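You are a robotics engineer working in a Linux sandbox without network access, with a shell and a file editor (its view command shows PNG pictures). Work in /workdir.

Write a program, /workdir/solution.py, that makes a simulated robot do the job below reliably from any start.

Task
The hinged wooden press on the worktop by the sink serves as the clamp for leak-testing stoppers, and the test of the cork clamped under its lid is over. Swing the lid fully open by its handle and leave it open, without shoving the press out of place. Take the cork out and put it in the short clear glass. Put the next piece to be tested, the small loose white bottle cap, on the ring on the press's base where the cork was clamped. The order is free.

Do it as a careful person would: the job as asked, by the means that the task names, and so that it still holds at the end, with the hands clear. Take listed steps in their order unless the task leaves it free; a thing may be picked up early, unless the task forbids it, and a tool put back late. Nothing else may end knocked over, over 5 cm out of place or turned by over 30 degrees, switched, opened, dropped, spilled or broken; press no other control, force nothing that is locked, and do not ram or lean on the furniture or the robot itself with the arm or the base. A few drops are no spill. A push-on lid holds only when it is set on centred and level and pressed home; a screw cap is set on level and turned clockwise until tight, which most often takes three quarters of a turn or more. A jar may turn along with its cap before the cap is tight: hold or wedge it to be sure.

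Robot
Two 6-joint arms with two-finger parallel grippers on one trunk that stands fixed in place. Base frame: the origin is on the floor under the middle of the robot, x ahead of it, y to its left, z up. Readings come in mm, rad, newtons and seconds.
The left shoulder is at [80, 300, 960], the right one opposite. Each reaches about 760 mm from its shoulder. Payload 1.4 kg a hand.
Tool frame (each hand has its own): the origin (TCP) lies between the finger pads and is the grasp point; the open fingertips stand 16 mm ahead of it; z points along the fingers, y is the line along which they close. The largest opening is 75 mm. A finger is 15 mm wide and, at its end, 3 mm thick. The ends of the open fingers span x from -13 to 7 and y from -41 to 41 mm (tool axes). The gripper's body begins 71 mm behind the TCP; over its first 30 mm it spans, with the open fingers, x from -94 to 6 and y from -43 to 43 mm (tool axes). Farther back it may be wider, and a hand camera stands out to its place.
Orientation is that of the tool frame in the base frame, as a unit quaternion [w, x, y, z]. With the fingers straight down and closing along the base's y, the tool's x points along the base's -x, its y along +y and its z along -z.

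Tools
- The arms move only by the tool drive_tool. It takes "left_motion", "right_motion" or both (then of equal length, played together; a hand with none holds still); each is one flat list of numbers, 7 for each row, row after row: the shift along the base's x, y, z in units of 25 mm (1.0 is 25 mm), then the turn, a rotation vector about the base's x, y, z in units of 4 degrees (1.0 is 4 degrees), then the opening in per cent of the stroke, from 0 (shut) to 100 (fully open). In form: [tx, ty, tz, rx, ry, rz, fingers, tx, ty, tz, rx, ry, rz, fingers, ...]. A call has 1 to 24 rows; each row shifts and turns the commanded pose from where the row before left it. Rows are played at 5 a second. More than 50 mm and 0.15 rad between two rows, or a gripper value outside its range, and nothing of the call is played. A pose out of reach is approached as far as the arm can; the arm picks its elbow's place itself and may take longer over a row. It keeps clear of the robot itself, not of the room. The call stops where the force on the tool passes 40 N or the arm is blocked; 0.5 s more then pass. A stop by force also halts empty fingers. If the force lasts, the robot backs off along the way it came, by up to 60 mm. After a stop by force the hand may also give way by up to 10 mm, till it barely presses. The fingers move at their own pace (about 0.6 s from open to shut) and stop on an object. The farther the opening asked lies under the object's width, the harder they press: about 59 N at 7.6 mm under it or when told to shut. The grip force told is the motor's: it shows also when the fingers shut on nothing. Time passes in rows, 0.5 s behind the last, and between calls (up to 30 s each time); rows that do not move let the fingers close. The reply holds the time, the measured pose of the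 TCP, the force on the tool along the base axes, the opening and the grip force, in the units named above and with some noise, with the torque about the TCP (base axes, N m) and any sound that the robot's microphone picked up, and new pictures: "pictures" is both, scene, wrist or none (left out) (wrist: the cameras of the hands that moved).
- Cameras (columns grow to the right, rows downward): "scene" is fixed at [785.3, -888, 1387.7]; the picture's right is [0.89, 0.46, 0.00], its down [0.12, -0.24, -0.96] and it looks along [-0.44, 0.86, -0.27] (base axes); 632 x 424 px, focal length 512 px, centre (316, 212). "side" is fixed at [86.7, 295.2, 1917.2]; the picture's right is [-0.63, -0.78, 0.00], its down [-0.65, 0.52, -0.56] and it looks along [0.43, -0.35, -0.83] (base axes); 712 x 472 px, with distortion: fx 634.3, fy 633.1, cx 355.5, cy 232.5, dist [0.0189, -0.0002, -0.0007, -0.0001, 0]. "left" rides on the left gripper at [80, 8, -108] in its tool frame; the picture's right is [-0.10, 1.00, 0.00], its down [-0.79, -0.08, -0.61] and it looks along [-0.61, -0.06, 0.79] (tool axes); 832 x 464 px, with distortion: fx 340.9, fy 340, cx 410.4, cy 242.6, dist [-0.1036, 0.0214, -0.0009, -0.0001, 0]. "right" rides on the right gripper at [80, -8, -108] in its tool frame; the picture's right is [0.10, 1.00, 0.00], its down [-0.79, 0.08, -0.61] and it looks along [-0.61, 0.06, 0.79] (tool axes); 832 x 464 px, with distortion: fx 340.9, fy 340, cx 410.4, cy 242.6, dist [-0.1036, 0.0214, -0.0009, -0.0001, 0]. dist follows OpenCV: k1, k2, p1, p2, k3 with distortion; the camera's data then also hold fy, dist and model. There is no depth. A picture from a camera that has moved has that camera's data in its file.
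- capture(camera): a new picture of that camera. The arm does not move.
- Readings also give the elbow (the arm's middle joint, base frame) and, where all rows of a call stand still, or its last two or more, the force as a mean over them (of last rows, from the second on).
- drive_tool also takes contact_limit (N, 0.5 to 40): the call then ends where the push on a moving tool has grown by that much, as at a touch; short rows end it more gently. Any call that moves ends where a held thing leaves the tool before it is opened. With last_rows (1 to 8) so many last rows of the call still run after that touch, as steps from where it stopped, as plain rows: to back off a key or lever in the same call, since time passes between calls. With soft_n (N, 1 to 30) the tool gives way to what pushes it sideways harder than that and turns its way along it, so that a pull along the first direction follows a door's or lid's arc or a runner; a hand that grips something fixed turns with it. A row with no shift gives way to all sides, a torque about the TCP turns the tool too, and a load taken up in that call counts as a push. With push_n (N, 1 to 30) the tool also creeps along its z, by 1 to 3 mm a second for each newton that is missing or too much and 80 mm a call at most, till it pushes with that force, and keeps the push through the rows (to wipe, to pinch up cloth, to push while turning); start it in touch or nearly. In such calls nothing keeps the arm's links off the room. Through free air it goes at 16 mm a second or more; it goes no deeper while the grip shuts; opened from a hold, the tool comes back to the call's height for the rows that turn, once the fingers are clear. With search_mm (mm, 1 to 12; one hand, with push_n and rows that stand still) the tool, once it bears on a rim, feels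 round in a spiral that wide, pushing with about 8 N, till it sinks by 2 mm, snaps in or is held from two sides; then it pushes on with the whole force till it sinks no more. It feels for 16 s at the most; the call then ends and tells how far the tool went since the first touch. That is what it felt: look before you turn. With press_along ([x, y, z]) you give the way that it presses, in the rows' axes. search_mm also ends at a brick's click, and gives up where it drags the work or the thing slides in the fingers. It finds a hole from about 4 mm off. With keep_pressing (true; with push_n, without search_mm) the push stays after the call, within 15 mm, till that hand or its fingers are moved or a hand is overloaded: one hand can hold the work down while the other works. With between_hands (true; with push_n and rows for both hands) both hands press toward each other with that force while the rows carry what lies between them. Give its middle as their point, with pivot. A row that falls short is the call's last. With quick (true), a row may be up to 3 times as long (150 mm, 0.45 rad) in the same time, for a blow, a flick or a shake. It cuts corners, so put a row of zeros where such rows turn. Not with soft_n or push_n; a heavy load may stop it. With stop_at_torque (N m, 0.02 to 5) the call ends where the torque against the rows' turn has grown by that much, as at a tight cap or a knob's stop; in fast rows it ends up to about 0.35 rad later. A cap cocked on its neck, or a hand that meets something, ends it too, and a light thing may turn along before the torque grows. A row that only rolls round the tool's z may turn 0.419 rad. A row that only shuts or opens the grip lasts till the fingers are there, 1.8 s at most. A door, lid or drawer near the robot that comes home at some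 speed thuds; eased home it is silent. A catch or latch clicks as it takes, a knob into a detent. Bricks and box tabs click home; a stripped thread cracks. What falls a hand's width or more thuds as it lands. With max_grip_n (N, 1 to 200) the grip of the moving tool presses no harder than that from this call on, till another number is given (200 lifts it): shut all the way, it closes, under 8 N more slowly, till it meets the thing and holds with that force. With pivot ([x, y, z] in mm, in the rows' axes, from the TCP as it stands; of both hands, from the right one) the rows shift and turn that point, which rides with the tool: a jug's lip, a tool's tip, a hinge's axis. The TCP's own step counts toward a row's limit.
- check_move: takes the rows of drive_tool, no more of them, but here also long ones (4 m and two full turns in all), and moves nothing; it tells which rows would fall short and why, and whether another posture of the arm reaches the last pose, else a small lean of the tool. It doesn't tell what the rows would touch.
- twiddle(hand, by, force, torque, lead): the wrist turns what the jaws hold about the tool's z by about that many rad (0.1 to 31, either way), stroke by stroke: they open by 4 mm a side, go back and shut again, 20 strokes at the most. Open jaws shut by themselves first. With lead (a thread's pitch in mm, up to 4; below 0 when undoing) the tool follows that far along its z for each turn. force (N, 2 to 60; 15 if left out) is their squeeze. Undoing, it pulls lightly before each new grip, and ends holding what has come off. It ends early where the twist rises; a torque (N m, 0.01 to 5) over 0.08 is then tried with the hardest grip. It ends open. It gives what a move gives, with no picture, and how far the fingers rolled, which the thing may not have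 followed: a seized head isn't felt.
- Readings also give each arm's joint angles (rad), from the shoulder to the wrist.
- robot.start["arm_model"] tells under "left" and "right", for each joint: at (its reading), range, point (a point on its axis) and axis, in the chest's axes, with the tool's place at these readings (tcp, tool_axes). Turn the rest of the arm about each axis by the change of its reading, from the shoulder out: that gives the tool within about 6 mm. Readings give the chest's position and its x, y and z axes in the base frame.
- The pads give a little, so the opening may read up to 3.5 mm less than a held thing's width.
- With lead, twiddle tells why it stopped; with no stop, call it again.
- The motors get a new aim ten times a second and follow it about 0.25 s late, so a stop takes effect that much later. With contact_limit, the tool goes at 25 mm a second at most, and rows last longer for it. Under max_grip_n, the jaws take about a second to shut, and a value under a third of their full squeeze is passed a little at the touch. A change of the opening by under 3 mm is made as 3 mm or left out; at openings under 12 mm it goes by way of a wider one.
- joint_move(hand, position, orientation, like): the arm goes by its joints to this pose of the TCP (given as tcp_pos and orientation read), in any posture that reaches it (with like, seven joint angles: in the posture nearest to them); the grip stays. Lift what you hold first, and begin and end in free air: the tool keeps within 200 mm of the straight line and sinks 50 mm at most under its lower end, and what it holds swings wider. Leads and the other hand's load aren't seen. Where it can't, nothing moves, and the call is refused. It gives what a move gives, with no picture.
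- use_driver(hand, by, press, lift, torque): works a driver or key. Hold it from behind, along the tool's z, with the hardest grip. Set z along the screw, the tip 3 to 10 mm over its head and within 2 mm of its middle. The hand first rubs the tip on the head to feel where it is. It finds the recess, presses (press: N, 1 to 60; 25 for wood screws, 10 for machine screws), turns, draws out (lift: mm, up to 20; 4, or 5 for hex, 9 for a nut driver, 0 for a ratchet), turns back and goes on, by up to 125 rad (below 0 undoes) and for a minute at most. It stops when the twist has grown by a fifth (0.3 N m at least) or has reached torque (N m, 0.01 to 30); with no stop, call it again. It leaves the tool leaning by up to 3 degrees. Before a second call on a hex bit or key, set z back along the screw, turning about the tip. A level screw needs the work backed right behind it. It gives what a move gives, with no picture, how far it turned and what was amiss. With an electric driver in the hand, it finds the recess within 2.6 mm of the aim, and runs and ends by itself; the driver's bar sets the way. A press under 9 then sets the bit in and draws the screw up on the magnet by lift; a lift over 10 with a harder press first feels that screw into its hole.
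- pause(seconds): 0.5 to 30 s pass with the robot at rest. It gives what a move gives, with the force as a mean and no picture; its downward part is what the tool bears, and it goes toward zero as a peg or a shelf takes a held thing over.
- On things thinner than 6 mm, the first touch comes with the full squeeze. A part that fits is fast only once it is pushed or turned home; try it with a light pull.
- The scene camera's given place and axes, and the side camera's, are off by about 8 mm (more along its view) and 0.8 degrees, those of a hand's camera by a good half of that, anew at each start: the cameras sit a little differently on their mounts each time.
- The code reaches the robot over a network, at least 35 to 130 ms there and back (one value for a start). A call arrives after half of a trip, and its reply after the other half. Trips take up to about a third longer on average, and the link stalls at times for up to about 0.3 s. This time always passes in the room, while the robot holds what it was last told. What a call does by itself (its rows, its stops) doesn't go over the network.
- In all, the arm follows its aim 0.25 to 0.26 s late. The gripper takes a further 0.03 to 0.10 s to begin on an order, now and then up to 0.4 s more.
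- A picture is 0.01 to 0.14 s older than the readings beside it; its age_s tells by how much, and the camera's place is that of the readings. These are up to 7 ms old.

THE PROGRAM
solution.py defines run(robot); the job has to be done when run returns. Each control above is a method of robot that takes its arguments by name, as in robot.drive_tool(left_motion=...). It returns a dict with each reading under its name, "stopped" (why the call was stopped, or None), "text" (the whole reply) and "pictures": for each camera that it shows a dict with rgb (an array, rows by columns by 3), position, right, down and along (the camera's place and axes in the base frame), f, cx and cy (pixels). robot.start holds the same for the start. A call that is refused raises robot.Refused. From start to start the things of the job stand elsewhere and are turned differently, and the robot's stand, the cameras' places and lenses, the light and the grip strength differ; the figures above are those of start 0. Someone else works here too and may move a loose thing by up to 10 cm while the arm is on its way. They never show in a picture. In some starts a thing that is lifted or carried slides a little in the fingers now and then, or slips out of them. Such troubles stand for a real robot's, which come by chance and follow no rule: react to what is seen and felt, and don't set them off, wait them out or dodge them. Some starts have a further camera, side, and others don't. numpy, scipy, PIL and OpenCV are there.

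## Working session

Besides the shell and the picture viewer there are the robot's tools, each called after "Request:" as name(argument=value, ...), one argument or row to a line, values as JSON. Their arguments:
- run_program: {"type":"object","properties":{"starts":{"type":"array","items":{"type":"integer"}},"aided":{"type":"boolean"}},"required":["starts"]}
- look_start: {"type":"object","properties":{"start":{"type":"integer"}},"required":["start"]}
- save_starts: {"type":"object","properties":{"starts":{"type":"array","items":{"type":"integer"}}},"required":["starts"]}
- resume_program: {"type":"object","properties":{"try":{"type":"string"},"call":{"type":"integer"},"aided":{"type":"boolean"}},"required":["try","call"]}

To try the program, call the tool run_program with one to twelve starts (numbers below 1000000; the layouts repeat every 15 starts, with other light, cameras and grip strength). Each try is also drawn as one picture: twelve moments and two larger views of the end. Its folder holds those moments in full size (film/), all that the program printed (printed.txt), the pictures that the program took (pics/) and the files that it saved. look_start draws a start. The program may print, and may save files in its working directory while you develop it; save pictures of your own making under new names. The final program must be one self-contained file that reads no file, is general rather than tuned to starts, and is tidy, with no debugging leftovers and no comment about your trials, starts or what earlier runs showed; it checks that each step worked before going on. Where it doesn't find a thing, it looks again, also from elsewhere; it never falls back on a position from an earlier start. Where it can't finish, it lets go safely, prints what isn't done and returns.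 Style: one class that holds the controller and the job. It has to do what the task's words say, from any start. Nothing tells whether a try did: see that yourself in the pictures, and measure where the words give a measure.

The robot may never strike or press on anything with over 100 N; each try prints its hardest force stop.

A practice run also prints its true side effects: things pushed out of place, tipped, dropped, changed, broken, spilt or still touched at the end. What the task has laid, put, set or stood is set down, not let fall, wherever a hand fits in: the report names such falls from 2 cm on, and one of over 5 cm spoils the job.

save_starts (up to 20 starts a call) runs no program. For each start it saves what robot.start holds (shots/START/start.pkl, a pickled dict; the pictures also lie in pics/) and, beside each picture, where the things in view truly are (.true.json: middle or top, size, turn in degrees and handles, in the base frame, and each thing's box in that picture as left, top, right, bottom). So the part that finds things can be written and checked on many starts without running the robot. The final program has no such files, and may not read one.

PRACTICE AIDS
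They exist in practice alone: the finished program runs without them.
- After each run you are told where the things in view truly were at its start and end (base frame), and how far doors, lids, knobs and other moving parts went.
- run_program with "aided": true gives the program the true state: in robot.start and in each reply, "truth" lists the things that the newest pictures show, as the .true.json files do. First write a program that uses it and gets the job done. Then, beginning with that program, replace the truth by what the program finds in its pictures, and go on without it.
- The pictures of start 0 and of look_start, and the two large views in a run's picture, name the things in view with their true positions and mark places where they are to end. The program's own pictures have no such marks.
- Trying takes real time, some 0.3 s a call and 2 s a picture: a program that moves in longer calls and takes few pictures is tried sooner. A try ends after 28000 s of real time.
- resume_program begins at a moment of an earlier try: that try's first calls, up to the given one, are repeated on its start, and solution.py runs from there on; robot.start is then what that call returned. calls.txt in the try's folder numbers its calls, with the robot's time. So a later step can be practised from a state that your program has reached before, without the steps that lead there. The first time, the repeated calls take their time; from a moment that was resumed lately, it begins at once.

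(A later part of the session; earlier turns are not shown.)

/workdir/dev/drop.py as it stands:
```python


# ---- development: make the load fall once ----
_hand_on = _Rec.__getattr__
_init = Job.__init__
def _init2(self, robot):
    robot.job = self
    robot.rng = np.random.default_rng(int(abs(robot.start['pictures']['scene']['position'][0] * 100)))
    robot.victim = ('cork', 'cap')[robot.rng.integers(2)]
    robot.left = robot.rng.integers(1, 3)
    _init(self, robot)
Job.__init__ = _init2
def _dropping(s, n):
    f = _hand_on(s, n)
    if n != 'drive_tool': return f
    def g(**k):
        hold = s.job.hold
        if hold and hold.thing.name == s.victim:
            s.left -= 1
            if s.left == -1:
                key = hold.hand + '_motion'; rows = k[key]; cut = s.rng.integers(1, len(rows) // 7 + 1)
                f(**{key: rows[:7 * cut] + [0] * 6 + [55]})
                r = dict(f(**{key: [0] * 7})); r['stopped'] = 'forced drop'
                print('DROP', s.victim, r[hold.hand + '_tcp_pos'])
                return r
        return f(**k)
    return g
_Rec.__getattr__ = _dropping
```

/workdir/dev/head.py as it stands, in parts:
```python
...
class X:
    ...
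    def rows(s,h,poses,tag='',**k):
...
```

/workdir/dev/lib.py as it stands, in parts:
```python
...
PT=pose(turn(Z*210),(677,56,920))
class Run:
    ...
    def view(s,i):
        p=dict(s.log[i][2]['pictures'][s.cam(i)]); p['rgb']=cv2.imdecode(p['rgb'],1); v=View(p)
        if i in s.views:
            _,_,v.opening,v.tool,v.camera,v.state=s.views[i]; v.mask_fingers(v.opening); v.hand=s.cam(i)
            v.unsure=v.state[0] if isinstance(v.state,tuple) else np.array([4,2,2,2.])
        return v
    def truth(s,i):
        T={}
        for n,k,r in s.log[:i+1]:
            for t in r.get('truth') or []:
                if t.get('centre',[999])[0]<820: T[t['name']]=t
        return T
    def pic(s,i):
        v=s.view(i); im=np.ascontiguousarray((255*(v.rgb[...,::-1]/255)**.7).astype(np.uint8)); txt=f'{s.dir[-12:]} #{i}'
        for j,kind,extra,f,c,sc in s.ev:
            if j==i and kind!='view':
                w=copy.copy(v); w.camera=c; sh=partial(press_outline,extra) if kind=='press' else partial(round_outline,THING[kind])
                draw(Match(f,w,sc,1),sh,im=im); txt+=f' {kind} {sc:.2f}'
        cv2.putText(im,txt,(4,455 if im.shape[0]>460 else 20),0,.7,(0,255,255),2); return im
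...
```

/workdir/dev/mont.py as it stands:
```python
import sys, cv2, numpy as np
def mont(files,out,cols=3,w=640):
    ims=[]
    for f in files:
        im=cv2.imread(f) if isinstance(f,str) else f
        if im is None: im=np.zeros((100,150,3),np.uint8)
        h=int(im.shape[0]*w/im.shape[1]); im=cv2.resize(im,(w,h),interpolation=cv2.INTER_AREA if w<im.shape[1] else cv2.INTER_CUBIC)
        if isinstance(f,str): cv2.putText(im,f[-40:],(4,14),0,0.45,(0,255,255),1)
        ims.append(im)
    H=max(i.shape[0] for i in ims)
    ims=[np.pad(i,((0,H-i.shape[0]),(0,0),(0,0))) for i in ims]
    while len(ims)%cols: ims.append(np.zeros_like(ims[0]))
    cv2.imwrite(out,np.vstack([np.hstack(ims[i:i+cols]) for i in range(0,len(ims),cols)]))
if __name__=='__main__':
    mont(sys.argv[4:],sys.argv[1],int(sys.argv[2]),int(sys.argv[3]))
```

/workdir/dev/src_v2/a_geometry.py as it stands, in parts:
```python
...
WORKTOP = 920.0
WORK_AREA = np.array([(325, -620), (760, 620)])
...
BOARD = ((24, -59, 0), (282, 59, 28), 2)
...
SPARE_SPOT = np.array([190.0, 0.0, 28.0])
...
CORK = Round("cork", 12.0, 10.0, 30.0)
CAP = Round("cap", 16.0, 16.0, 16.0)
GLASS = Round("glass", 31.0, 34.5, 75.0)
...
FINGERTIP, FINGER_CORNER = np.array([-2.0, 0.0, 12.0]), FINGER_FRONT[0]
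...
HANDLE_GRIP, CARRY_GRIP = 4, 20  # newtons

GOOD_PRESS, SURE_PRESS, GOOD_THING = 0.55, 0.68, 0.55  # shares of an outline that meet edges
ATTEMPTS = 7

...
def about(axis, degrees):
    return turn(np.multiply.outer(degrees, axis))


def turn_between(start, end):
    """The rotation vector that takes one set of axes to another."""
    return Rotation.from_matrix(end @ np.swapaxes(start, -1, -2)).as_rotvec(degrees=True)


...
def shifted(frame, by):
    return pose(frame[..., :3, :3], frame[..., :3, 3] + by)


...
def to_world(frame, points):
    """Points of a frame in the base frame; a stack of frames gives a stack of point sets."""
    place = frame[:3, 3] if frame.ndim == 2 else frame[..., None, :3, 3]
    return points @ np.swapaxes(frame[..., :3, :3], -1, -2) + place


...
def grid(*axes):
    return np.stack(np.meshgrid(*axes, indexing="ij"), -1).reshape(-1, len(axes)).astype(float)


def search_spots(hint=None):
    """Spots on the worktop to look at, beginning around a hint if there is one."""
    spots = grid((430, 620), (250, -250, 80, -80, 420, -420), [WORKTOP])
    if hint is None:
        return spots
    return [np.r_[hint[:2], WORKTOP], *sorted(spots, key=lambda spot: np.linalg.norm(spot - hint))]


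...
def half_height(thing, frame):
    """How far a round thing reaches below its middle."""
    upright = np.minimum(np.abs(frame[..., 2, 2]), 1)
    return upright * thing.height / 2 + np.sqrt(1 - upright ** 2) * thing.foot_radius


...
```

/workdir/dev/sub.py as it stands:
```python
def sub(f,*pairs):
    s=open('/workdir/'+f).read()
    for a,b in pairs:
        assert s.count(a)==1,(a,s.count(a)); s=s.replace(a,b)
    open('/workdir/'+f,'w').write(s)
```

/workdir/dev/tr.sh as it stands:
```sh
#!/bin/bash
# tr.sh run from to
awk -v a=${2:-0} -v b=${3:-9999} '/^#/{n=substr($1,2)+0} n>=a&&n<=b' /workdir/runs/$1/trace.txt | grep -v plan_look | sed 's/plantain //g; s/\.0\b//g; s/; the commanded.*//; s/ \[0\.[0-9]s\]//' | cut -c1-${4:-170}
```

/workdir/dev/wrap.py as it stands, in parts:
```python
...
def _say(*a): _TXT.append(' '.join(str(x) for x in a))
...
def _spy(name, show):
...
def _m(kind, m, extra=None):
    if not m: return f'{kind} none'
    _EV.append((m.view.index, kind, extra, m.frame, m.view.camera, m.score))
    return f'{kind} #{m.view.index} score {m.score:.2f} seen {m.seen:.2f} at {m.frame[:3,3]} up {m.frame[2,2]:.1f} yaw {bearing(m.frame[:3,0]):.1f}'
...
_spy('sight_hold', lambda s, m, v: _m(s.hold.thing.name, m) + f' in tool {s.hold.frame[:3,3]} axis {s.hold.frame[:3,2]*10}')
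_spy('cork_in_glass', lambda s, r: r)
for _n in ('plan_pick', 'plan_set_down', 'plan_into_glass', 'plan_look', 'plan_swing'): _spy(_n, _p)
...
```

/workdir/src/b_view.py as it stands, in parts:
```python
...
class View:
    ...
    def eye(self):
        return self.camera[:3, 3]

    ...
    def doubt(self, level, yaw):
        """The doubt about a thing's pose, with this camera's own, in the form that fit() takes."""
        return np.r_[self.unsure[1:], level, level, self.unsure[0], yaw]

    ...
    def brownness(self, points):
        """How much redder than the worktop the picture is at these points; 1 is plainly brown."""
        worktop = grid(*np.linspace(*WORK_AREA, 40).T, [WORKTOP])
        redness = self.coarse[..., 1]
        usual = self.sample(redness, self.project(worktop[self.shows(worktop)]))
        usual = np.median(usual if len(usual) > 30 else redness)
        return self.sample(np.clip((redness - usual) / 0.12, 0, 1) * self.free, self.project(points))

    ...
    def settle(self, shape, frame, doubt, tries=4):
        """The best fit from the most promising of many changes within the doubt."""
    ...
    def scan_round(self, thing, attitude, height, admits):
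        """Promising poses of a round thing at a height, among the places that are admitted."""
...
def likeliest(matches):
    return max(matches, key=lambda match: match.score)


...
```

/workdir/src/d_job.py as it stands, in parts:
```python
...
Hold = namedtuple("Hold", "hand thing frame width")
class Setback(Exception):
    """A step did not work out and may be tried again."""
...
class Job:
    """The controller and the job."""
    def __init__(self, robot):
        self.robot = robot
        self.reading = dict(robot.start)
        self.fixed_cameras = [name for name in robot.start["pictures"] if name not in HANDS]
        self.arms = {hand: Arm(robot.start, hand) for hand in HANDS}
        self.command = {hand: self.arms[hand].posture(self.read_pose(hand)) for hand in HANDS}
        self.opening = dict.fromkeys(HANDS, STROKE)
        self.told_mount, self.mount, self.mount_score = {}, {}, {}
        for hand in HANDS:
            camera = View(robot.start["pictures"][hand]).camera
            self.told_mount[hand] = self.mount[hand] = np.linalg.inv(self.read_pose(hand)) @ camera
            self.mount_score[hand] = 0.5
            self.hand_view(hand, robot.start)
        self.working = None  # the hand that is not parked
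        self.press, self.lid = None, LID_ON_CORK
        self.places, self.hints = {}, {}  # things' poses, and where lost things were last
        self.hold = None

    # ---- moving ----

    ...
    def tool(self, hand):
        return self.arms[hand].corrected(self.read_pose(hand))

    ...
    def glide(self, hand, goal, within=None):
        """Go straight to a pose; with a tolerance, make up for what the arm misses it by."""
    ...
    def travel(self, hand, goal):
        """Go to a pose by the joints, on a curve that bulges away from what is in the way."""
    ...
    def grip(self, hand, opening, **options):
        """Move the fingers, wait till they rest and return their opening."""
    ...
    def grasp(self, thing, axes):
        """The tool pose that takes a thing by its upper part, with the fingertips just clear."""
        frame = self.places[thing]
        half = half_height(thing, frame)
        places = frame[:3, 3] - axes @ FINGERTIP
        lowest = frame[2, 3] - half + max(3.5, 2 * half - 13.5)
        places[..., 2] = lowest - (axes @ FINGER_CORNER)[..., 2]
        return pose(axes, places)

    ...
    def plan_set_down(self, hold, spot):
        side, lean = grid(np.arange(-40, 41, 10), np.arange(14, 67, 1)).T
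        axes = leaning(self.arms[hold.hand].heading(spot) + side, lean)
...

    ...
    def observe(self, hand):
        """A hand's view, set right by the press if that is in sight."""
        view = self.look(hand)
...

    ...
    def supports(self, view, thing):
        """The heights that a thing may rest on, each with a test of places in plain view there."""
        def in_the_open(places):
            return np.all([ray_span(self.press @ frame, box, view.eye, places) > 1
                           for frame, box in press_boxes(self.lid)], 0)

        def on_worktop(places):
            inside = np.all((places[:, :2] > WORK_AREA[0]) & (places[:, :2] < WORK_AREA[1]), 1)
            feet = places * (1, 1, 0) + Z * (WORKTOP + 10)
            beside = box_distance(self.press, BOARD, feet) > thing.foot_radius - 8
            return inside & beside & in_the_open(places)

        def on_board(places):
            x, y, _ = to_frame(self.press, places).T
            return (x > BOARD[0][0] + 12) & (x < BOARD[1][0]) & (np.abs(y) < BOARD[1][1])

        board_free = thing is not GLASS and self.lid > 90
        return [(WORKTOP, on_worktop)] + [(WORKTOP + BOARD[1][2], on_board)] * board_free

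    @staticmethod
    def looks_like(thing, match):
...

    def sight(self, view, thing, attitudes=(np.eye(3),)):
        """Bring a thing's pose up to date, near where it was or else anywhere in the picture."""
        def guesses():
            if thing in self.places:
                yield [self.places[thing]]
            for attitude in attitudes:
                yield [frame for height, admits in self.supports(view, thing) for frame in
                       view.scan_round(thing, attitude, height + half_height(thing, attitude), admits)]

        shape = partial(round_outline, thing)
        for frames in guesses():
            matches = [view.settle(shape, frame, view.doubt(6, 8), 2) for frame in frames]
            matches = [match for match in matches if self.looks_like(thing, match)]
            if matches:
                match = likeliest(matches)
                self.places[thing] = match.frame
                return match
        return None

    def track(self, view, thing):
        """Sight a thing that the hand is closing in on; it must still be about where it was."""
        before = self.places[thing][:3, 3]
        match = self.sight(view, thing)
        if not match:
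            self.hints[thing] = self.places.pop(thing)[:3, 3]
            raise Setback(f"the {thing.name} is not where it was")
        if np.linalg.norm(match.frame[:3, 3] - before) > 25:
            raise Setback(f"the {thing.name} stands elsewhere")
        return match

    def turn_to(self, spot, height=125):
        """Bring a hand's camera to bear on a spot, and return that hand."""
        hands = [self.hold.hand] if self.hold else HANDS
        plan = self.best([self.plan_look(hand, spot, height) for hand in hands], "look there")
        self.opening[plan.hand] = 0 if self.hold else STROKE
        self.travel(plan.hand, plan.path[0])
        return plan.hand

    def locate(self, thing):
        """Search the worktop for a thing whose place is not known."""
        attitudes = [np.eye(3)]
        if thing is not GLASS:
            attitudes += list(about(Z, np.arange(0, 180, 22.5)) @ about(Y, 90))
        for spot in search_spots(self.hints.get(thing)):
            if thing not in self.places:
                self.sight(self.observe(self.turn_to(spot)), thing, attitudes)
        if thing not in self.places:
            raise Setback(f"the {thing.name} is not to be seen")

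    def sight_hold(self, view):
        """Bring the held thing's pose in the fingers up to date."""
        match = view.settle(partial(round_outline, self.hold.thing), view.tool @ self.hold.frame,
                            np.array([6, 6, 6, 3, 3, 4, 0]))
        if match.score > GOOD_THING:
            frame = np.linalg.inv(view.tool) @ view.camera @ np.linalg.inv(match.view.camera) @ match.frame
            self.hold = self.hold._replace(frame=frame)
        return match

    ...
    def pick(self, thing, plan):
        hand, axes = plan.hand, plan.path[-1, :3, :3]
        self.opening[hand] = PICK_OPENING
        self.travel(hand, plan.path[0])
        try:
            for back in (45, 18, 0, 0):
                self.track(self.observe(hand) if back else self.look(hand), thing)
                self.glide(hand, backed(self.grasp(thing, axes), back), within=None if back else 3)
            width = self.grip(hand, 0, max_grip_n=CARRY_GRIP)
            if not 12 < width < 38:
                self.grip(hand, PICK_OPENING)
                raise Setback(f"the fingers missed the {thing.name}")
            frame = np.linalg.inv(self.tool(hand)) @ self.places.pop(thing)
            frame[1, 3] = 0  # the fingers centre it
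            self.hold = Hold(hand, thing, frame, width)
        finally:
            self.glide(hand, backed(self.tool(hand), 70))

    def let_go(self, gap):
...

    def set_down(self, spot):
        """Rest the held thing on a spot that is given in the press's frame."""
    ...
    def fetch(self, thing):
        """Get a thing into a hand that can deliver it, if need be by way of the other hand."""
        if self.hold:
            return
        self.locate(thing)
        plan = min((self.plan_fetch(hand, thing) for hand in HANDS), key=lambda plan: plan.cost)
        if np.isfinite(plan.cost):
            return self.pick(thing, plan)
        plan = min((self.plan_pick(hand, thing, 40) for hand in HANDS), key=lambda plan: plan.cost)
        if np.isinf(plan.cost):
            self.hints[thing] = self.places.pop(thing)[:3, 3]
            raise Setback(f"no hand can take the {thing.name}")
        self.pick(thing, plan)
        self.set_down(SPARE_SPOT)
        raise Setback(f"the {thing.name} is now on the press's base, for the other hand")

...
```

```bash
cd /workdir/dev; ./tr.sh 016_start40 36 76 150 | grep -v "sight_press" | sed 's/F \[[^]]*\]//' | head -90; python3 - <<'E'
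from lib import *
R=Run('016_start40'); c=[i for i in R.caps if 36<i<76]; print(c); print(R.truth(c[0])['bottle cork'])
mont([R.pic(i) for i in (c[0],c[3],c[4],c[-1])],'m1.png',2,760)
E
```

```text
#36 t68 left rows 7 pos [546.5, 36.9, 1025.3]  open 21.1 17   err [ 1.1  0.3 -1.1]
    plan_into_glass left cost 3.91 goal [533.  212.4 975.3] lean 33 head -10
#37 t70.6 left rows 4 pos [549.8, 66.5, 1028.1]  open 41 0.2  
#38 t73.7 left rows 1 pos [548.4, 66.5, 1032.9]  open 0 12.6  
#40 t77.9 left rows 9 pos [442.2, 228.1, 1106]  open 74.9 0  
#41 capture left {'bottle cork': ([547, 80, 931], 93)}
    sight glass #41 score 0.81 seen 1.00 at [527.6 213.8 954.1] up 1 yaw 167.8
    cork_in_glass False
#42 t80.7 left rows 6 pos [471.7, 105.7, 1071.4]  open 74.9 0  
#43 capture left 
    sight cork #43 score 0.59 seen 1.00 at [636.5 105.5 932.3] up 0 yaw 175.4 [1.7s]
    plan_into_glass left cost 4.15 goal [533.5 212.7 976.6] lean 33 head -10
    plan_pick left cost inf goal [641.3 104.7 947.6] lean 14 head 169
    plan_into_glass right cost inf goal [519.6 209.6 986.6] lean 17 head 28 [1.4s]
    plan_pick right cost inf goal [641.3 104.7 947.6] lean 14 head 169
    plan_pick left cost inf goal [641.3 104.7 947.6] lean 14 head 169
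    plan_pick right cost inf goal [641.3 104.7 947.6] lean 14 head 169
#44 t87.9 left rows 6 pos [445.7, 228, 1103.4]  open 74.9 0.1  
#45 capture left 
    sight glass #45 score 0.81 seen 1.00 at [527.8 213.7 954. ] up 1 yaw 167.8
    cork_in_glass False
#46 t90.4 left rows 5 pos [505.3, 149.5, 1075.8]  open 74.9 0.1  
#47 capture left 
    sight cork #47 score 0.62 seen 1.00 at [746.3 110.3 934.1] up 1 yaw 166.5
    plan_into_glass left cost 3.84 goal [533.7 212.6 976.5] lean 33 head -10
    plan_pick left cost inf goal [745.1 115.  952.4] lean 14 head -75
    plan_into_glass right cost inf goal [519.9 209.5 986.5] lean 17 head 28 [1.4s]
    plan_pick right cost inf goal [742.1 112.7 952.4] lean 14 head -29
    plan_pick left cost inf goal [745.1 115.  952.4] lean 14 head -75
    plan_pick right cost inf goal [742.1 112.7 952.4] lean 14 head -29
#48 t96.4 left rows 5 pos [443.8, 228, 1103.9]  open 74.9 0  
#49 capture left 
    sight glass #49 score 0.81 seen 1.00 at [527.9 213.8 954.4] up 1 yaw 167.8
    cork_in_glass False
#50 t99.3 left rows 7 pos [591, 153.3, 1059.2]  open 74.9 0.2  
#51 capture left 
    sight cork #51 score 0.68 seen 1.00 at [689.4  -2.7 963.9] up 0 yaw -135.4 [4.1s]
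    plan_into_glass left cost 4.18 goal [533.8 212.7 976.9] lean 33 head -10
    plan_pick left cost inf goal [693.2   0.3 979.2] lean 14 head -141
    plan_into_glass right cost inf goal [519.9 209.6 986.9] lean 17 head 28 [1.4s]
    plan_pick right cost 3.60 goal [681.1 -10.9 974.3] lean 64 head 45
    plan_pick left cost inf goal [693.2   0.3 979.2] lean 14 head -141
    plan_pick right cost 3.60 goal [681.1 -10.9 974.3] lean 64 head 45
#52 t110.1 left rows 13 pos [307.1, 255.9, 1108.4]  open 74.9 0  
#53 t114.3 right rows 17 pos [638.1, -58.1, 1006.2]  open 60 0.1  
#54 capture right 
    sight cork none
#55 t117.6 right rows 7 pos [593.1, -100.9, 1034.7]  open 60 0   err [ 0.2  1.1 -2. ]
#56 t121.2 right rows 14 pos [306.7, -253.5, 1104.9]  open 74.9 0.1  
#57 t123.4 left rows 6 pos [442.1, 227.5, 1102.8]  open 74.9 0  
#58 capture left 
    sight glass #58 score 0.80 seen 1.00 at [527.4 213.7 954.2] up 1 yaw 167.8
    cork_in_glass False
#59 t126.5 left rows 8 pos [544.8, 67.1, 1053.7]  open 74.9 0  
#60 capture left 
    sight cork #60 score 0.58 seen 1.00 at [734.3 132.4 932.8] up 0 yaw -93.4 [3.6s]
    plan_into_glass left cost 4.16 goal [533.3 212.6 976.7] lean 33 head -10
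    plan_pick left cost inf goal [735.1 137.2 948.2] lean 14 head -99
    plan_into_glass right cost inf goal [519.4 209.5 986.7] lean 17 head 28 [1.5s]
    plan_pick right cost inf goal [735.1 137.2 948.2] lean 14 head -99
    plan_pick left cost inf goal [735.1 137.2 948.2] lean 14 head -99
    plan_pick right cost inf goal [735.1 137.2 948.2] lean 14 head -99
#61 t136.2 left rows 9 pos [444.8, 227.5, 1103.4]  open 74.9 0.1  
#62 capture left 
    sight glass #62 score 0.80 seen 1.00 at [527.7 213.9 954.5] up 1 yaw 167.8
    cork_in_glass False
#63 t139.2 left rows 7 pos [577, 171, 1056.1]  open 74.9 0  
#64 capture left 
    sight cork #64 score 0.65 seen 1.00 at [636.3 105.2 933. ] up 0 yaw -125.1 [3.8s]
    plan_into_glass left cost 4.19 goal [533.6 212.8 977. ] lean 33 head -10
    plan_pick left cost inf goal [639.5 108.8 948.3] lean 14 head -131
    plan_into_glass right cost inf goal [519.8 209.7 987. ] lean 17 head 28 [1.5s]
    plan_pick right cost inf goal [639.5 108.8 948.3] lean 14 head -131
    plan_pick left cost inf goal [639.5 108.8 948.3] lean 14 head -131
    plan_pick right cost inf goal [639.5 108.8 948.3] lean 14 head -131
#65 t148.8 left rows 7 pos [445.3, 228.1, 1106.9]  open 74.9 0  
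#66 capture left 
    sight glass #66 score 0.80 seen 1.00 at [527.5 213.7 954.5] up 1 yaw 167.8
    cork_in_glass False
#67 t151.3 left rows 5 pos [509.2, 147.9, 1084.6]  open 74.9 0.2  
#68 capture left 
    sight cork #68 score 0.88 seen 1.00 at [546.6  81.3 932.3] up 0 yaw 121.5 [1.5s]
    plan_into_glass left cost 4.19 goal [533.4 212.7 977. ] lean 33 head -10
    plan_pick left cost 0.53 goal [540.9  88.7 946.6] lean 40 head -52
    plan_into_glass right cost inf goal [519.5 209.6 987. ] lean 17 head 28 [1.4s]
    plan_pick right cost inf goal [548.7  76.9 947.6] lean 14 head 116
#69 t158.4 left rows 8 pos [513, 121.9, 1002]  open 59.8 0.1  
#70 capture left 
    sight cork #70 score 0.81 seen 1.00 at [546.4  81.6 931.4] up 0 yaw 120.4
#71 t160.3 left rows 3 pos [523.8, 112.7, 981.9]  open 59.8 0.1   err [0.6 0.5 3.6]
[41, 43, 45, 47, 49, 51, 54, 58, 60, 62, 64, 66, 68, 70, 72, 74]
{'name': 'bottle cork', 'centre': [547.0, 80.0, 931.0], 'size': [24.0, 24.0, 30.0], 'yaw': -155.0, 'tilt': 93, 'foot_top_z': [914.0, 948.0]}
```

View /workdir/dev/m1.png

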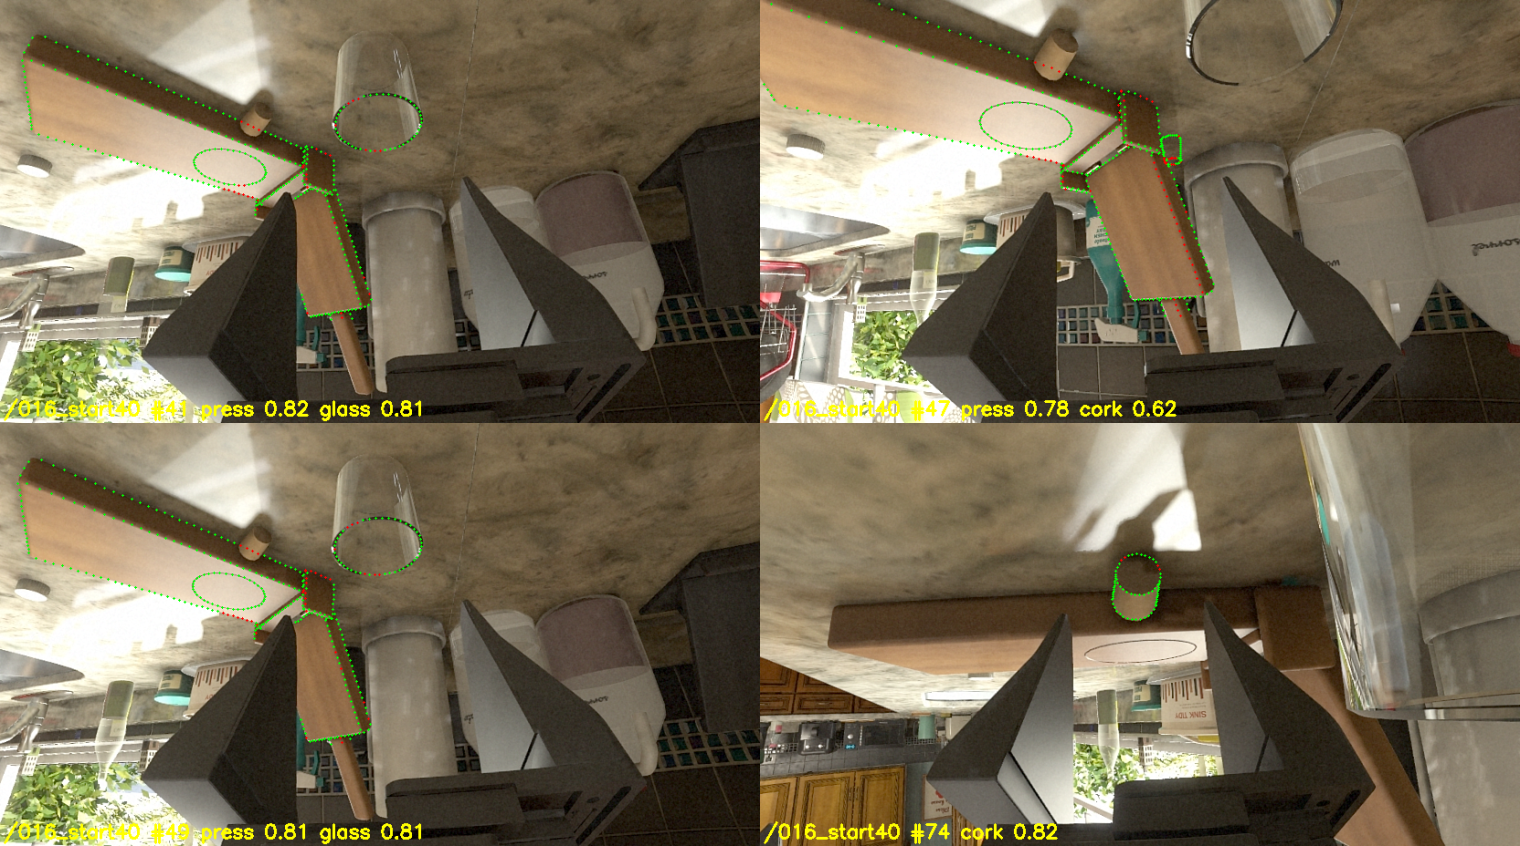

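```bash
cd /workdir/dev; ./tr.sh 016_start40 72 82 190 | grep -v "sight_press" | head -30; python3 - <<'E'
from lib import *
R=Run('016_start40')
for i in range(74,82):
    n,k,r=R.log[i]; print(i,n,[ (t['centre'],t['tilt']) for t in r.get('truth') or [] if t['name']=='bottle cork'], r.get('left_opening'), r.get('stopped'), [a for a in r if 'sound' in a or 'hear' in a])
print([ (t['centre'],t['yaw'],t['tilt']) for n,k,r in R.log for t in r.get('truth') or [] if t['name']=='bottle cork'][-12:])
E
```

```text
#72 capture left 
    sight cork #72 score 0.81 seen 1.00 at [546.2  82.1 931.8] up 0 yaw 120
#73 t162.3 left rows 3 pos [532.3, 96.5, 961.7] F [-4.2, 1.9, -0.8] open 59.8 0.1   err [-0.1 -0.1  3.6]
#74 capture left 
    sight cork #74 score 0.82 seen 1.00 at [546.3  82.7 932. ] up 0 yaw 120.2
#75 t163.7 left rows 2 pos [539.8, 89.1, 947.3] F [-1.7, 0.5, -0.2] open 59.8 0.1   err [0.2 1.1 2.8]
#76 capture left 
    sight cork #76 score 0.73 seen 1.00 at [546.1  83.2 932.3] up 0 yaw 120.1 err [0.4 0.6 2.5]
#77 t168.6 left rows 1 pos [546.8, 86, 956.4] F [0.5, -0.7, 0] open 0 28 stopped in row 1 (left hand): the held thing left the tool
#79 t172.3 left rows 7 pos [513.7, 123.1, 1001] F [0.1, -0.7, -2.5] open 0 27.1   err [-3.2  0.4 -7.2]
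    plan_set_down left cost 0.33 goal [589.3  14.  967.7] lean 44 head -28
    plan_pick left cost inf goal [ 523.3 -246.5  939.6] lean 14 head -110
    plan_set_down right cost 0.52 goal [589.1   4.1 967.9] lean 46 head 30
    plan_pick right cost 0.02 goal [ 511.7 -252.1  937.8] lean 46 head 6
#80 t176.1 left rows 12 pos [301.5, 255.9, 1104.8] F [2.1, -1.9, 4.4] open 74.9 0  
#81 t178.7 right rows 9 pos [465.6, -253.9, 984.5] F [0.4, 0, 2.5] open 60 0  
#82 capture right {'bottle cork': ([555, 79, 931], 93)}
    sight cap #82 score 0.80 seen 1.00 at [ 520.2 -251.   925.6] up 1 yaw -175.9
74 capture [([547.0, 80.0, 931.0], 93)] None None []
75 drive_tool [([547.0, 80.0, 931.0], 93)] 59.8 None []
76 capture [([547.0, 80.0, 931.0], 93)] None None []
77 drive_tool [([555.0, 79.0, 931.0], 93)] 0.0 stopped in row 1 (left hand): the held thing left the tool; the commanded pose is now the measured one []
78 pause [([555.0, 79.0, 931.0], 93)] 0.0 None []
79 drive_tool [([555.0, 79.0, 931.0], 93)] 0.0 None []
80 drive_tool [([555.0, 79.0, 931.0], 93)] 74.9 None []
81 drive_tool [([555.0, 79.0, 931.0], 93)] 74.9 None []
[([555.0, 79.0, 931.0], -160.0, 93), ([555.0, 79.0, 931.0], -160.0, 93), ([555.0, 79.0, 931.0], -160.0, 93), ([555.0, 79.0, 931.0], -160.0, 93), ([555.0, 79.0, 931.0], -160.0, 93), ([555.0, 79.0, 931.0], -160.0, 93), ([555.0, 79.0, 931.0], -160.0, 93), ([555.0, 79.0, 931.0], -160.0, 93), ([555.0, 79.0, 931.0], -160.0, 93), ([555.0, 79.0, 931.0], -160.0, 93), ([555.0, 79.0, 931.0], -160.0, 93), ([555.0, 79.0, 931.0], -160.0, 93)]
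```

```bash
cd /workdir/dev; cat > t21.py <<'E'
# upright candidates in logged aided views: true or false by where they fall in the picture
from lib import *
from multiprocessing import Pool
def one(name):
    R=Run(name); out=[]; no=int(name.split('start')[1])
    for i in [i for i in R.caps if i in R.views][::2]:
        v=R.view(i); T=R.truth(i); j=Job.__new__(Job); _,j.press,j.lid,_,hold=v.state; j.places={}
        if j.press is None or hold: continue
        W=j.press@np.linalg.inv(shifted(PT,Y*50*(no%15==12)))
        for thing,tn in ((CORK,'bottle cork'),(CAP,'lid'),(GLASS,'rum glass')):
            for h,adm in j.supports(v,thing):
                for f in v.scan_round(thing,np.eye(3),h+thing.height/2,adm):
                    m=v.settle(partial(round_outline,thing),f,v.doubt(6,8),2)
                    if m.score>0.45 and m.seen>.55:
                        t=T.get(tn); p=m.frame[:3,3]
                        d=np.linalg.norm(p-to_world(W,np.array(t['centre']))) if t else 999
                        top=p+grid((-4,0,4),(-4,0,4),[thing.height/2])
                        out.append(dict(run=name,i=i,thing=thing.name,score=m.score,seen=m.seen,d=d,frame=m.frame,camera=m.view.camera,dist=np.linalg.norm(p-v.eye),btop=m.view.brownness(top).mean()))
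    return out
if __name__=='__main__':
    names=[d.split('/')[-1] for d in sorted(sum([glob.glob(f'/workdir/runs/{a}*') for a in sys.argv[1:]],[]))]
    cv2.setNumThreads(1)
    with Pool() as p: res=sum(p.map(one,names,1),[])
    pickle.dump(res,open('cands2.pkl','wb')); print(len(res))
E
export OMP_NUM_THREADS=1 OPENBLAS_NUM_THREADS=1; time timeout 570 python3 t21.py 012 013 016
cat > t22.py <<'E'
from lib import *
C=pickle.load(open('cands2.pkl','rb'))
for th in ('cap','cork','glass'):
    best={}
    for c in C:
        if c['thing']==th and (th=='glass' or (c['btop']>.4)==(th=='cork')):
            k=(c['run'],c['i'],c['d']<30)
            if k not in best or c['score']>best[k]['score']: best[k]=c
    t=np.array([c['score'] for k,c in best.items() if k[2]]); print(th,'true',len(t),np.percentile(t,(0,5,15,50,100))*100)
    for c in sorted([c for k,c in best.items() if not k[2]],key=lambda c:-c['score'])[:9]: print('  ',c['run'],c['i'],f"s{c['score']:.2f} seen{c['seen']:.2f} d{c['d']:.0f} dist{c['dist']:.0f}",c['frame'][:3,3].round())
    print('  colour rejects',[(c['run'],c['i'],round(c['score'],2),round(float(c['btop']),2)) for c in C if c['thing']==th!='glass' and c['d']<12 and c['score']>.7 and (c['btop']>.4)!=(th=='cork')][:8])
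E
python3 t22.py
```

```text
multiprocessing.pool.RemoteTraceback: 
"""
Traceback (most recent call last):
  File "/workdir/dev/t21.py", line 11, in one
    for h,adm in j.supports(v,thing):
                 ~~~~~~~~~~^^^^^^^^^
  File "src", line 929, in supports
TypeError: can't multiply sequence by non-int of type 'numpy.bool'
"""

The above exception was the direct cause of the following exception:

Traceback (most recent call last):
  File "/workdir/dev/t21.py", line 23, in <module>
    with Pool() as p: res=sum(p.map(one,names,1),[])
                              ~~~~~^^^^^^^^^^^^^
TypeError: can't multiply sequence by non-int of type 'numpy.bool'

real	2m19.375s
user	4m21.994s
sys	0m4.510s
Traceback (most recent call last):
  File "/workdir/dev/t22.py", line 2, in <module>
    C=pickle.load(open('cands2.pkl','rb'))
                  ~~~~^^^^^^^^^^^^^^^^^^^
FileNotFoundError: [Errno 2] No such file or directory: 'cands2.pkl'
```

```bash
cd /workdir/dev; python3 - <<'E'
from sub import sub
sub('src/d_job.py',
('''        board_free = thing is not GLASS and self.lid > 90
        return [(WORKTOP, on_worktop)] + [(WORKTOP + BOARD[1][2], on_board)] * board_free
''','''        if thing is GLASS or self.lid < 90:
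            return [(WORKTOP, on_worktop)]
        return [(WORKTOP, on_worktop), (WORKTOP + BOARD[1][2], on_board)]
'''))
E
export OMP_NUM_THREADS=1 OPENBLAS_NUM_THREADS=1; time timeout 570 python3 t21.py 012 013 016; python3 t22.py
```

```text
1142
cap true 112 [47.4 54.6 72.6 81.7 94.1]
   016_start41 24 s0.63 seen0.66 d348 dist472 [627.  87. 956.]
   012_start21 12 s0.62 seen1.00 d118 dist379 [ 636. -219.  928.]
   012_start23 8 s0.60 seen1.00 d154 dist376 [ 627. -171.  930.]
   016_start38 9 s0.60 seen1.00 d43 dist384 [ 510. -199.  937.]
   016_start41 9 s0.59 seen1.00 d32 dist380 [ 524. -213.  934.]
   016_start39 13 s0.57 seen1.00 d38 dist336 [ 508. -214.  936.]
   013_start18 9 s0.57 seen1.00 d35 dist367 [ 522. -222.  934.]
   013_start24 9 s0.55 seen1.00 d36 dist380 [ 515. -214.  934.]
   012_start16 74 s0.54 seen1.00 d339 dist506 [503. 341. 928.]
  colour rejects []
cork true 79 [46.7 53.3 57.7 85.5 94.8]
   012_start20 5 s0.67 seen1.00 d88 dist517 [620.  86. 936.]
   012_start21 5 s0.64 seen1.00 d87 dist513 [609.  83. 936.]
   016_start40 5 s0.63 seen1.00 d87 dist513 [613.  90. 936.]
   012_start17 5 s0.62 seen1.00 d86 dist517 [623.  94. 936.]
   016_start40 47 s0.62 seen1.00 d201 dist403 [746. 110. 934.]
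   012_start16 74 s0.62 seen1.00 d36 dist467 [492. 305. 934.]
   012_start21 27 s0.61 seen1.00 d56 dist517 [651.  25. 966.]
   016_start39 88 s0.59 seen1.00 d320 dist137 [552. -16. 968.]
   013_start24 29 s0.59 seen1.00 d118 dist307 [694. -49. 933.]
  colour rejects []
glass true 69 [50.9 62.  69.3 79.9 89.5]
   012_start21 51 s0.63 seen0.73 d216 dist459 [638. 204. 958.]
   012_start20 54 s0.62 seen0.79 d139 dist355 [534.  62. 958.]
   013_start24 54 s0.59 seen0.83 d249 dist507 [614. 220. 957.]
   016_start41 5 s0.59 seen0.67 d137 dist419 [519. 113. 957.]
   016_start38 71 s0.58 seen1.00 d197 dist516 [619. 319. 958.]
   012_start18 28 s0.58 seen0.65 d242 dist107 [479.  40. 961.]
   016_start37 27 s0.58 seen0.85 d365 dist263 [ 491. -146.  966.]
   016_start39 88 s0.57 seen0.73 d219 dist152 [490.  50. 961.]
   012_start21 5 s0.56 seen1.00 d207 dist488 [629. 215. 957.]
  colour rejects []
real	2m56.042s
user	5m30.461s
sys	0m5.028s
```

```bash
cd /workdir/dev; python3 - <<'E'
from sub import sub
s=open('../src/d_job.py').read()
def between(a,b): return s[s.index(a):s.index(b)]
sub('src/d_job.py',
(between('    def sight(self','    def turn_to'),'''    def fits(self, view, thing, frames):
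        """The matches near these poses that look like the thing."""
        shape = partial(round_outline, thing)
        matches = [view.settle(shape, frame, view.doubt(6, 8), 2) for frame in frames]
        return [match for match in matches if self.looks_like(thing, match)]

    def scan(self, view, thing, attitudes):
        """Matches anywhere in a picture; those where the hand went in vain count for less."""
        frames = [frame for height, admits in self.supports(view, thing) for attitude in attitudes
                  for frame in view.scan_round(thing, attitude, height + half_height(thing, attitude), admits)]
        for match in self.fits(view, thing, frames):
            letdowns = sum(np.linalg.norm(match.frame[:3, 3] - place) < 20 for place in self.dead_ends)
            yield match._replace(score=match.score - 0.1 * letdowns)

    def sight(self, view, thing):
        """Bring a thing's pose up to date, near where it was or else anywhere in the picture."""
        matches = self.fits(view, thing, [self.places[thing]]) if thing in self.places else []
        if not matches or matches[0].score < SURE_THING:
            matches += [match for match in self.scan(view, thing, UPRIGHT) if match.score > SURE_THING]
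        if not matches:
            return None
        self.places[thing] = likeliest(matches).frame
        return likeliest(matches)

    def forget(self, thing):
        """Give up a thing's place, and have the next search for it begin there."""
        frame = self.places.pop(thing)
        self.hints.setdefault(thing, frame[:3, 3])
        self.dead_ends.append(frame[:3, 3])
        return frame

    def track(self, view, thing):
        """Sight a thing that the hand is closing in on; it must still be about where it was."""
        before = self.places[thing][:3, 3]
        match = self.sight(view, thing)
        if not match:
            self.forget(thing)
            raise Setback(f"the {thing.name} is not where it was")
        if np.linalg.norm(match.frame[:3, 3] - before) > 25:
            raise Setback(f"the {thing.name} stands elsewhere")
        return match

'''),
(between('    def locate(self','    def sight_hold'),'''    def locate(self, thing):
        """Search the worktop for a thing whose place is not known."""
        if thing in self.places:
            return
        matches, attitudes = [], UPRIGHT if thing is GLASS else UPRIGHT + LYING
        for spot in search_spots(self.hints.get(thing)):
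            matches += self.scan(self.observe(self.turn_to(spot)), thing, attitudes)
            if matches and likeliest(matches).score > SURE_THING:
                break
        if not matches:
            raise Setback(f"the {thing.name} is not to be seen")
        self.places[thing] = likeliest(matches).frame

'''),
("        self.hold = None\n\n    # ---- moving","        self.dead_ends = []  # places where a thing was not to be had\n        self.hold = None\n\n    # ---- moving"),
('''        half = half_height(thing, frame)
        places = frame[:3, 3] - axes @ FINGERTIP
        lowest = frame[2, 3] - half + max(3.5, 2 * half - 13.5)
''','''        places = frame[:3, 3] - axes @ FINGERTIP
        lowest = frame[2, 3] - half_height(thing, frame) + max(3.5, thing.height * abs(frame[2, 2]) - 13.5)
'''),
('"""The tool pose that takes a thing by its upper part, with the fingertips just clear."""','"""The tool pose that takes a standing thing by its top, and a lying one low down."""'),
('''            width = self.grip(hand, 0, max_grip_n=CARRY_GRIP)
''','''            frame = self.forget(thing)
            width = self.grip(hand, 0, max_grip_n=CARRY_GRIP)
'''),
('''            frame = np.linalg.inv(self.tool(hand)) @ self.places.pop(thing)
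            frame[1, 3] = 0  # the fingers centre it
            self.hold = Hold(hand, thing, frame, width)
''','''            frame = np.linalg.inv(self.tool(hand)) @ frame
            frame[1, 3] = 0  # the fingers centre it
            self.hold, self.dead_ends = Hold(hand, thing, frame, width), []
'''),
('''            self.hints[thing] = self.places.pop(thing)[:3, 3]
            raise Setback(f"no hand can take''','''            self.forget(thing)
            raise Setback(f"no hand can take'''),
('''        if self.hold:
            self.set_down(SPARE_SPOT)

''','''        """Put down on the worktop what could not be delivered."""
        if self.hold:
            spots = [spot for spot in search_spots() if spot[0] < WORK_AREA[:, 0].mean()]
            plan = self.best([self.plan_set_down(self.hold, spot) for spot in spots], "put it down")
            self.travel(plan.hand, plan.path[0])
            self.glide(plan.hand, plan.path[-1], within=3)
            self.let_go(14)
            self.glide(plan.hand, plan.path[0])

'''))
sub('src/a_geometry.py',
("GOOD_PRESS, SURE_PRESS, GOOD_THING = 0.55, 0.68, 0.55  # shares of an outline that meet edges\n",
"# Shares of an outline that meet edges in a picture.\nGOOD_PRESS, SURE_PRESS, GOOD_THING, SURE_THING = 0.55, 0.68, 0.55, 0.7\n"),
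('''def turn_between(''','''UPRIGHT, LYING = [np.eye(3)], list(about(Z, np.arange(0, 360, 24)) @ about(Y, 90))


def turn_between('''))
w=open('wrap.py').read()
w=w.replace("_spy('cork_in_glass'","""_scan = Job.scan
def _scan2(self, view, thing, att):
    t = _time.process_time(); ms = list(_scan(self, view, thing, att))
    _say('    scan', len(att), _m(thing.name, likeliest(ms) if ms else None), sorted(round(float(m.score), 2) for m in ms)[::-1][:4], f'[{_time.process_time()-t:.1f}s]'); return ms
Job.scan = _scan2
_spy('cork_in_glass'""")
open('wrap.py','w').write(w)
d=open('drop.py').read()
d=d.replace("robot.victim = ('cork', 'cap')[robot.rng.integers(2)]\n    robot.left = robot.rng.integers(1, 3)","robot.left = {'cork': 1, 'cap': 1}")
d=d.replace("if hold and hold.thing.name == s.victim:\n            s.left -= 1\n            if s.left == -1:","if hold:\n            s.victim = hold.thing.name; s.left[s.victim] -= 1\n            if s.left[s.victim] == -1:")
d=d.replace("s.rng.integers(1, len(rows) // 7 + 1)","s.rng.integers(2, len(rows) // 7 - 1)")
d=d.replace("f(**{key: rows[:7 * cut] + [0] * 6 + [55]})","rows = rows[:7 * cut + 14]; rows[-1] = rows[-8] = 55; f(**{key: rows})")
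open('drop.py','w').write(d)
E
cat drop.py | tail -22; cd ..; dev/build.sh wrap drop
```

```text
def _init2(self, robot):
    robot.job = self
    robot.rng = np.random.default_rng(int(abs(robot.start['pictures']['scene']['position'][0] * 100)))
    robot.left = {'cork': 1, 'cap': 1}
    _init(self, robot)
Job.__init__ = _init2
def _dropping(s, n):
    f = _hand_on(s, n)
    if n != 'drive_tool': return f
    def g(**k):
        hold = s.job.hold
        if hold:
            s.victim = hold.thing.name; s.left[s.victim] -= 1
            if s.left[s.victim] == -1:
                key = hold.hand + '_motion'; rows = k[key]; cut = s.rng.integers(2, len(rows) // 7 - 1)
                rows = rows[:7 * cut + 14]; rows[-1] = rows[-8] = 55; f(**{key: rows})
                r = dict(f(**{key: [0] * 7})); r['stopped'] = 'forced drop'
                print('DROP', s.victim, r[hold.hand + '_tcp_pos'])
                return r
        return f(**k)
    return g
_Rec.__getattr__ = _dropping
```

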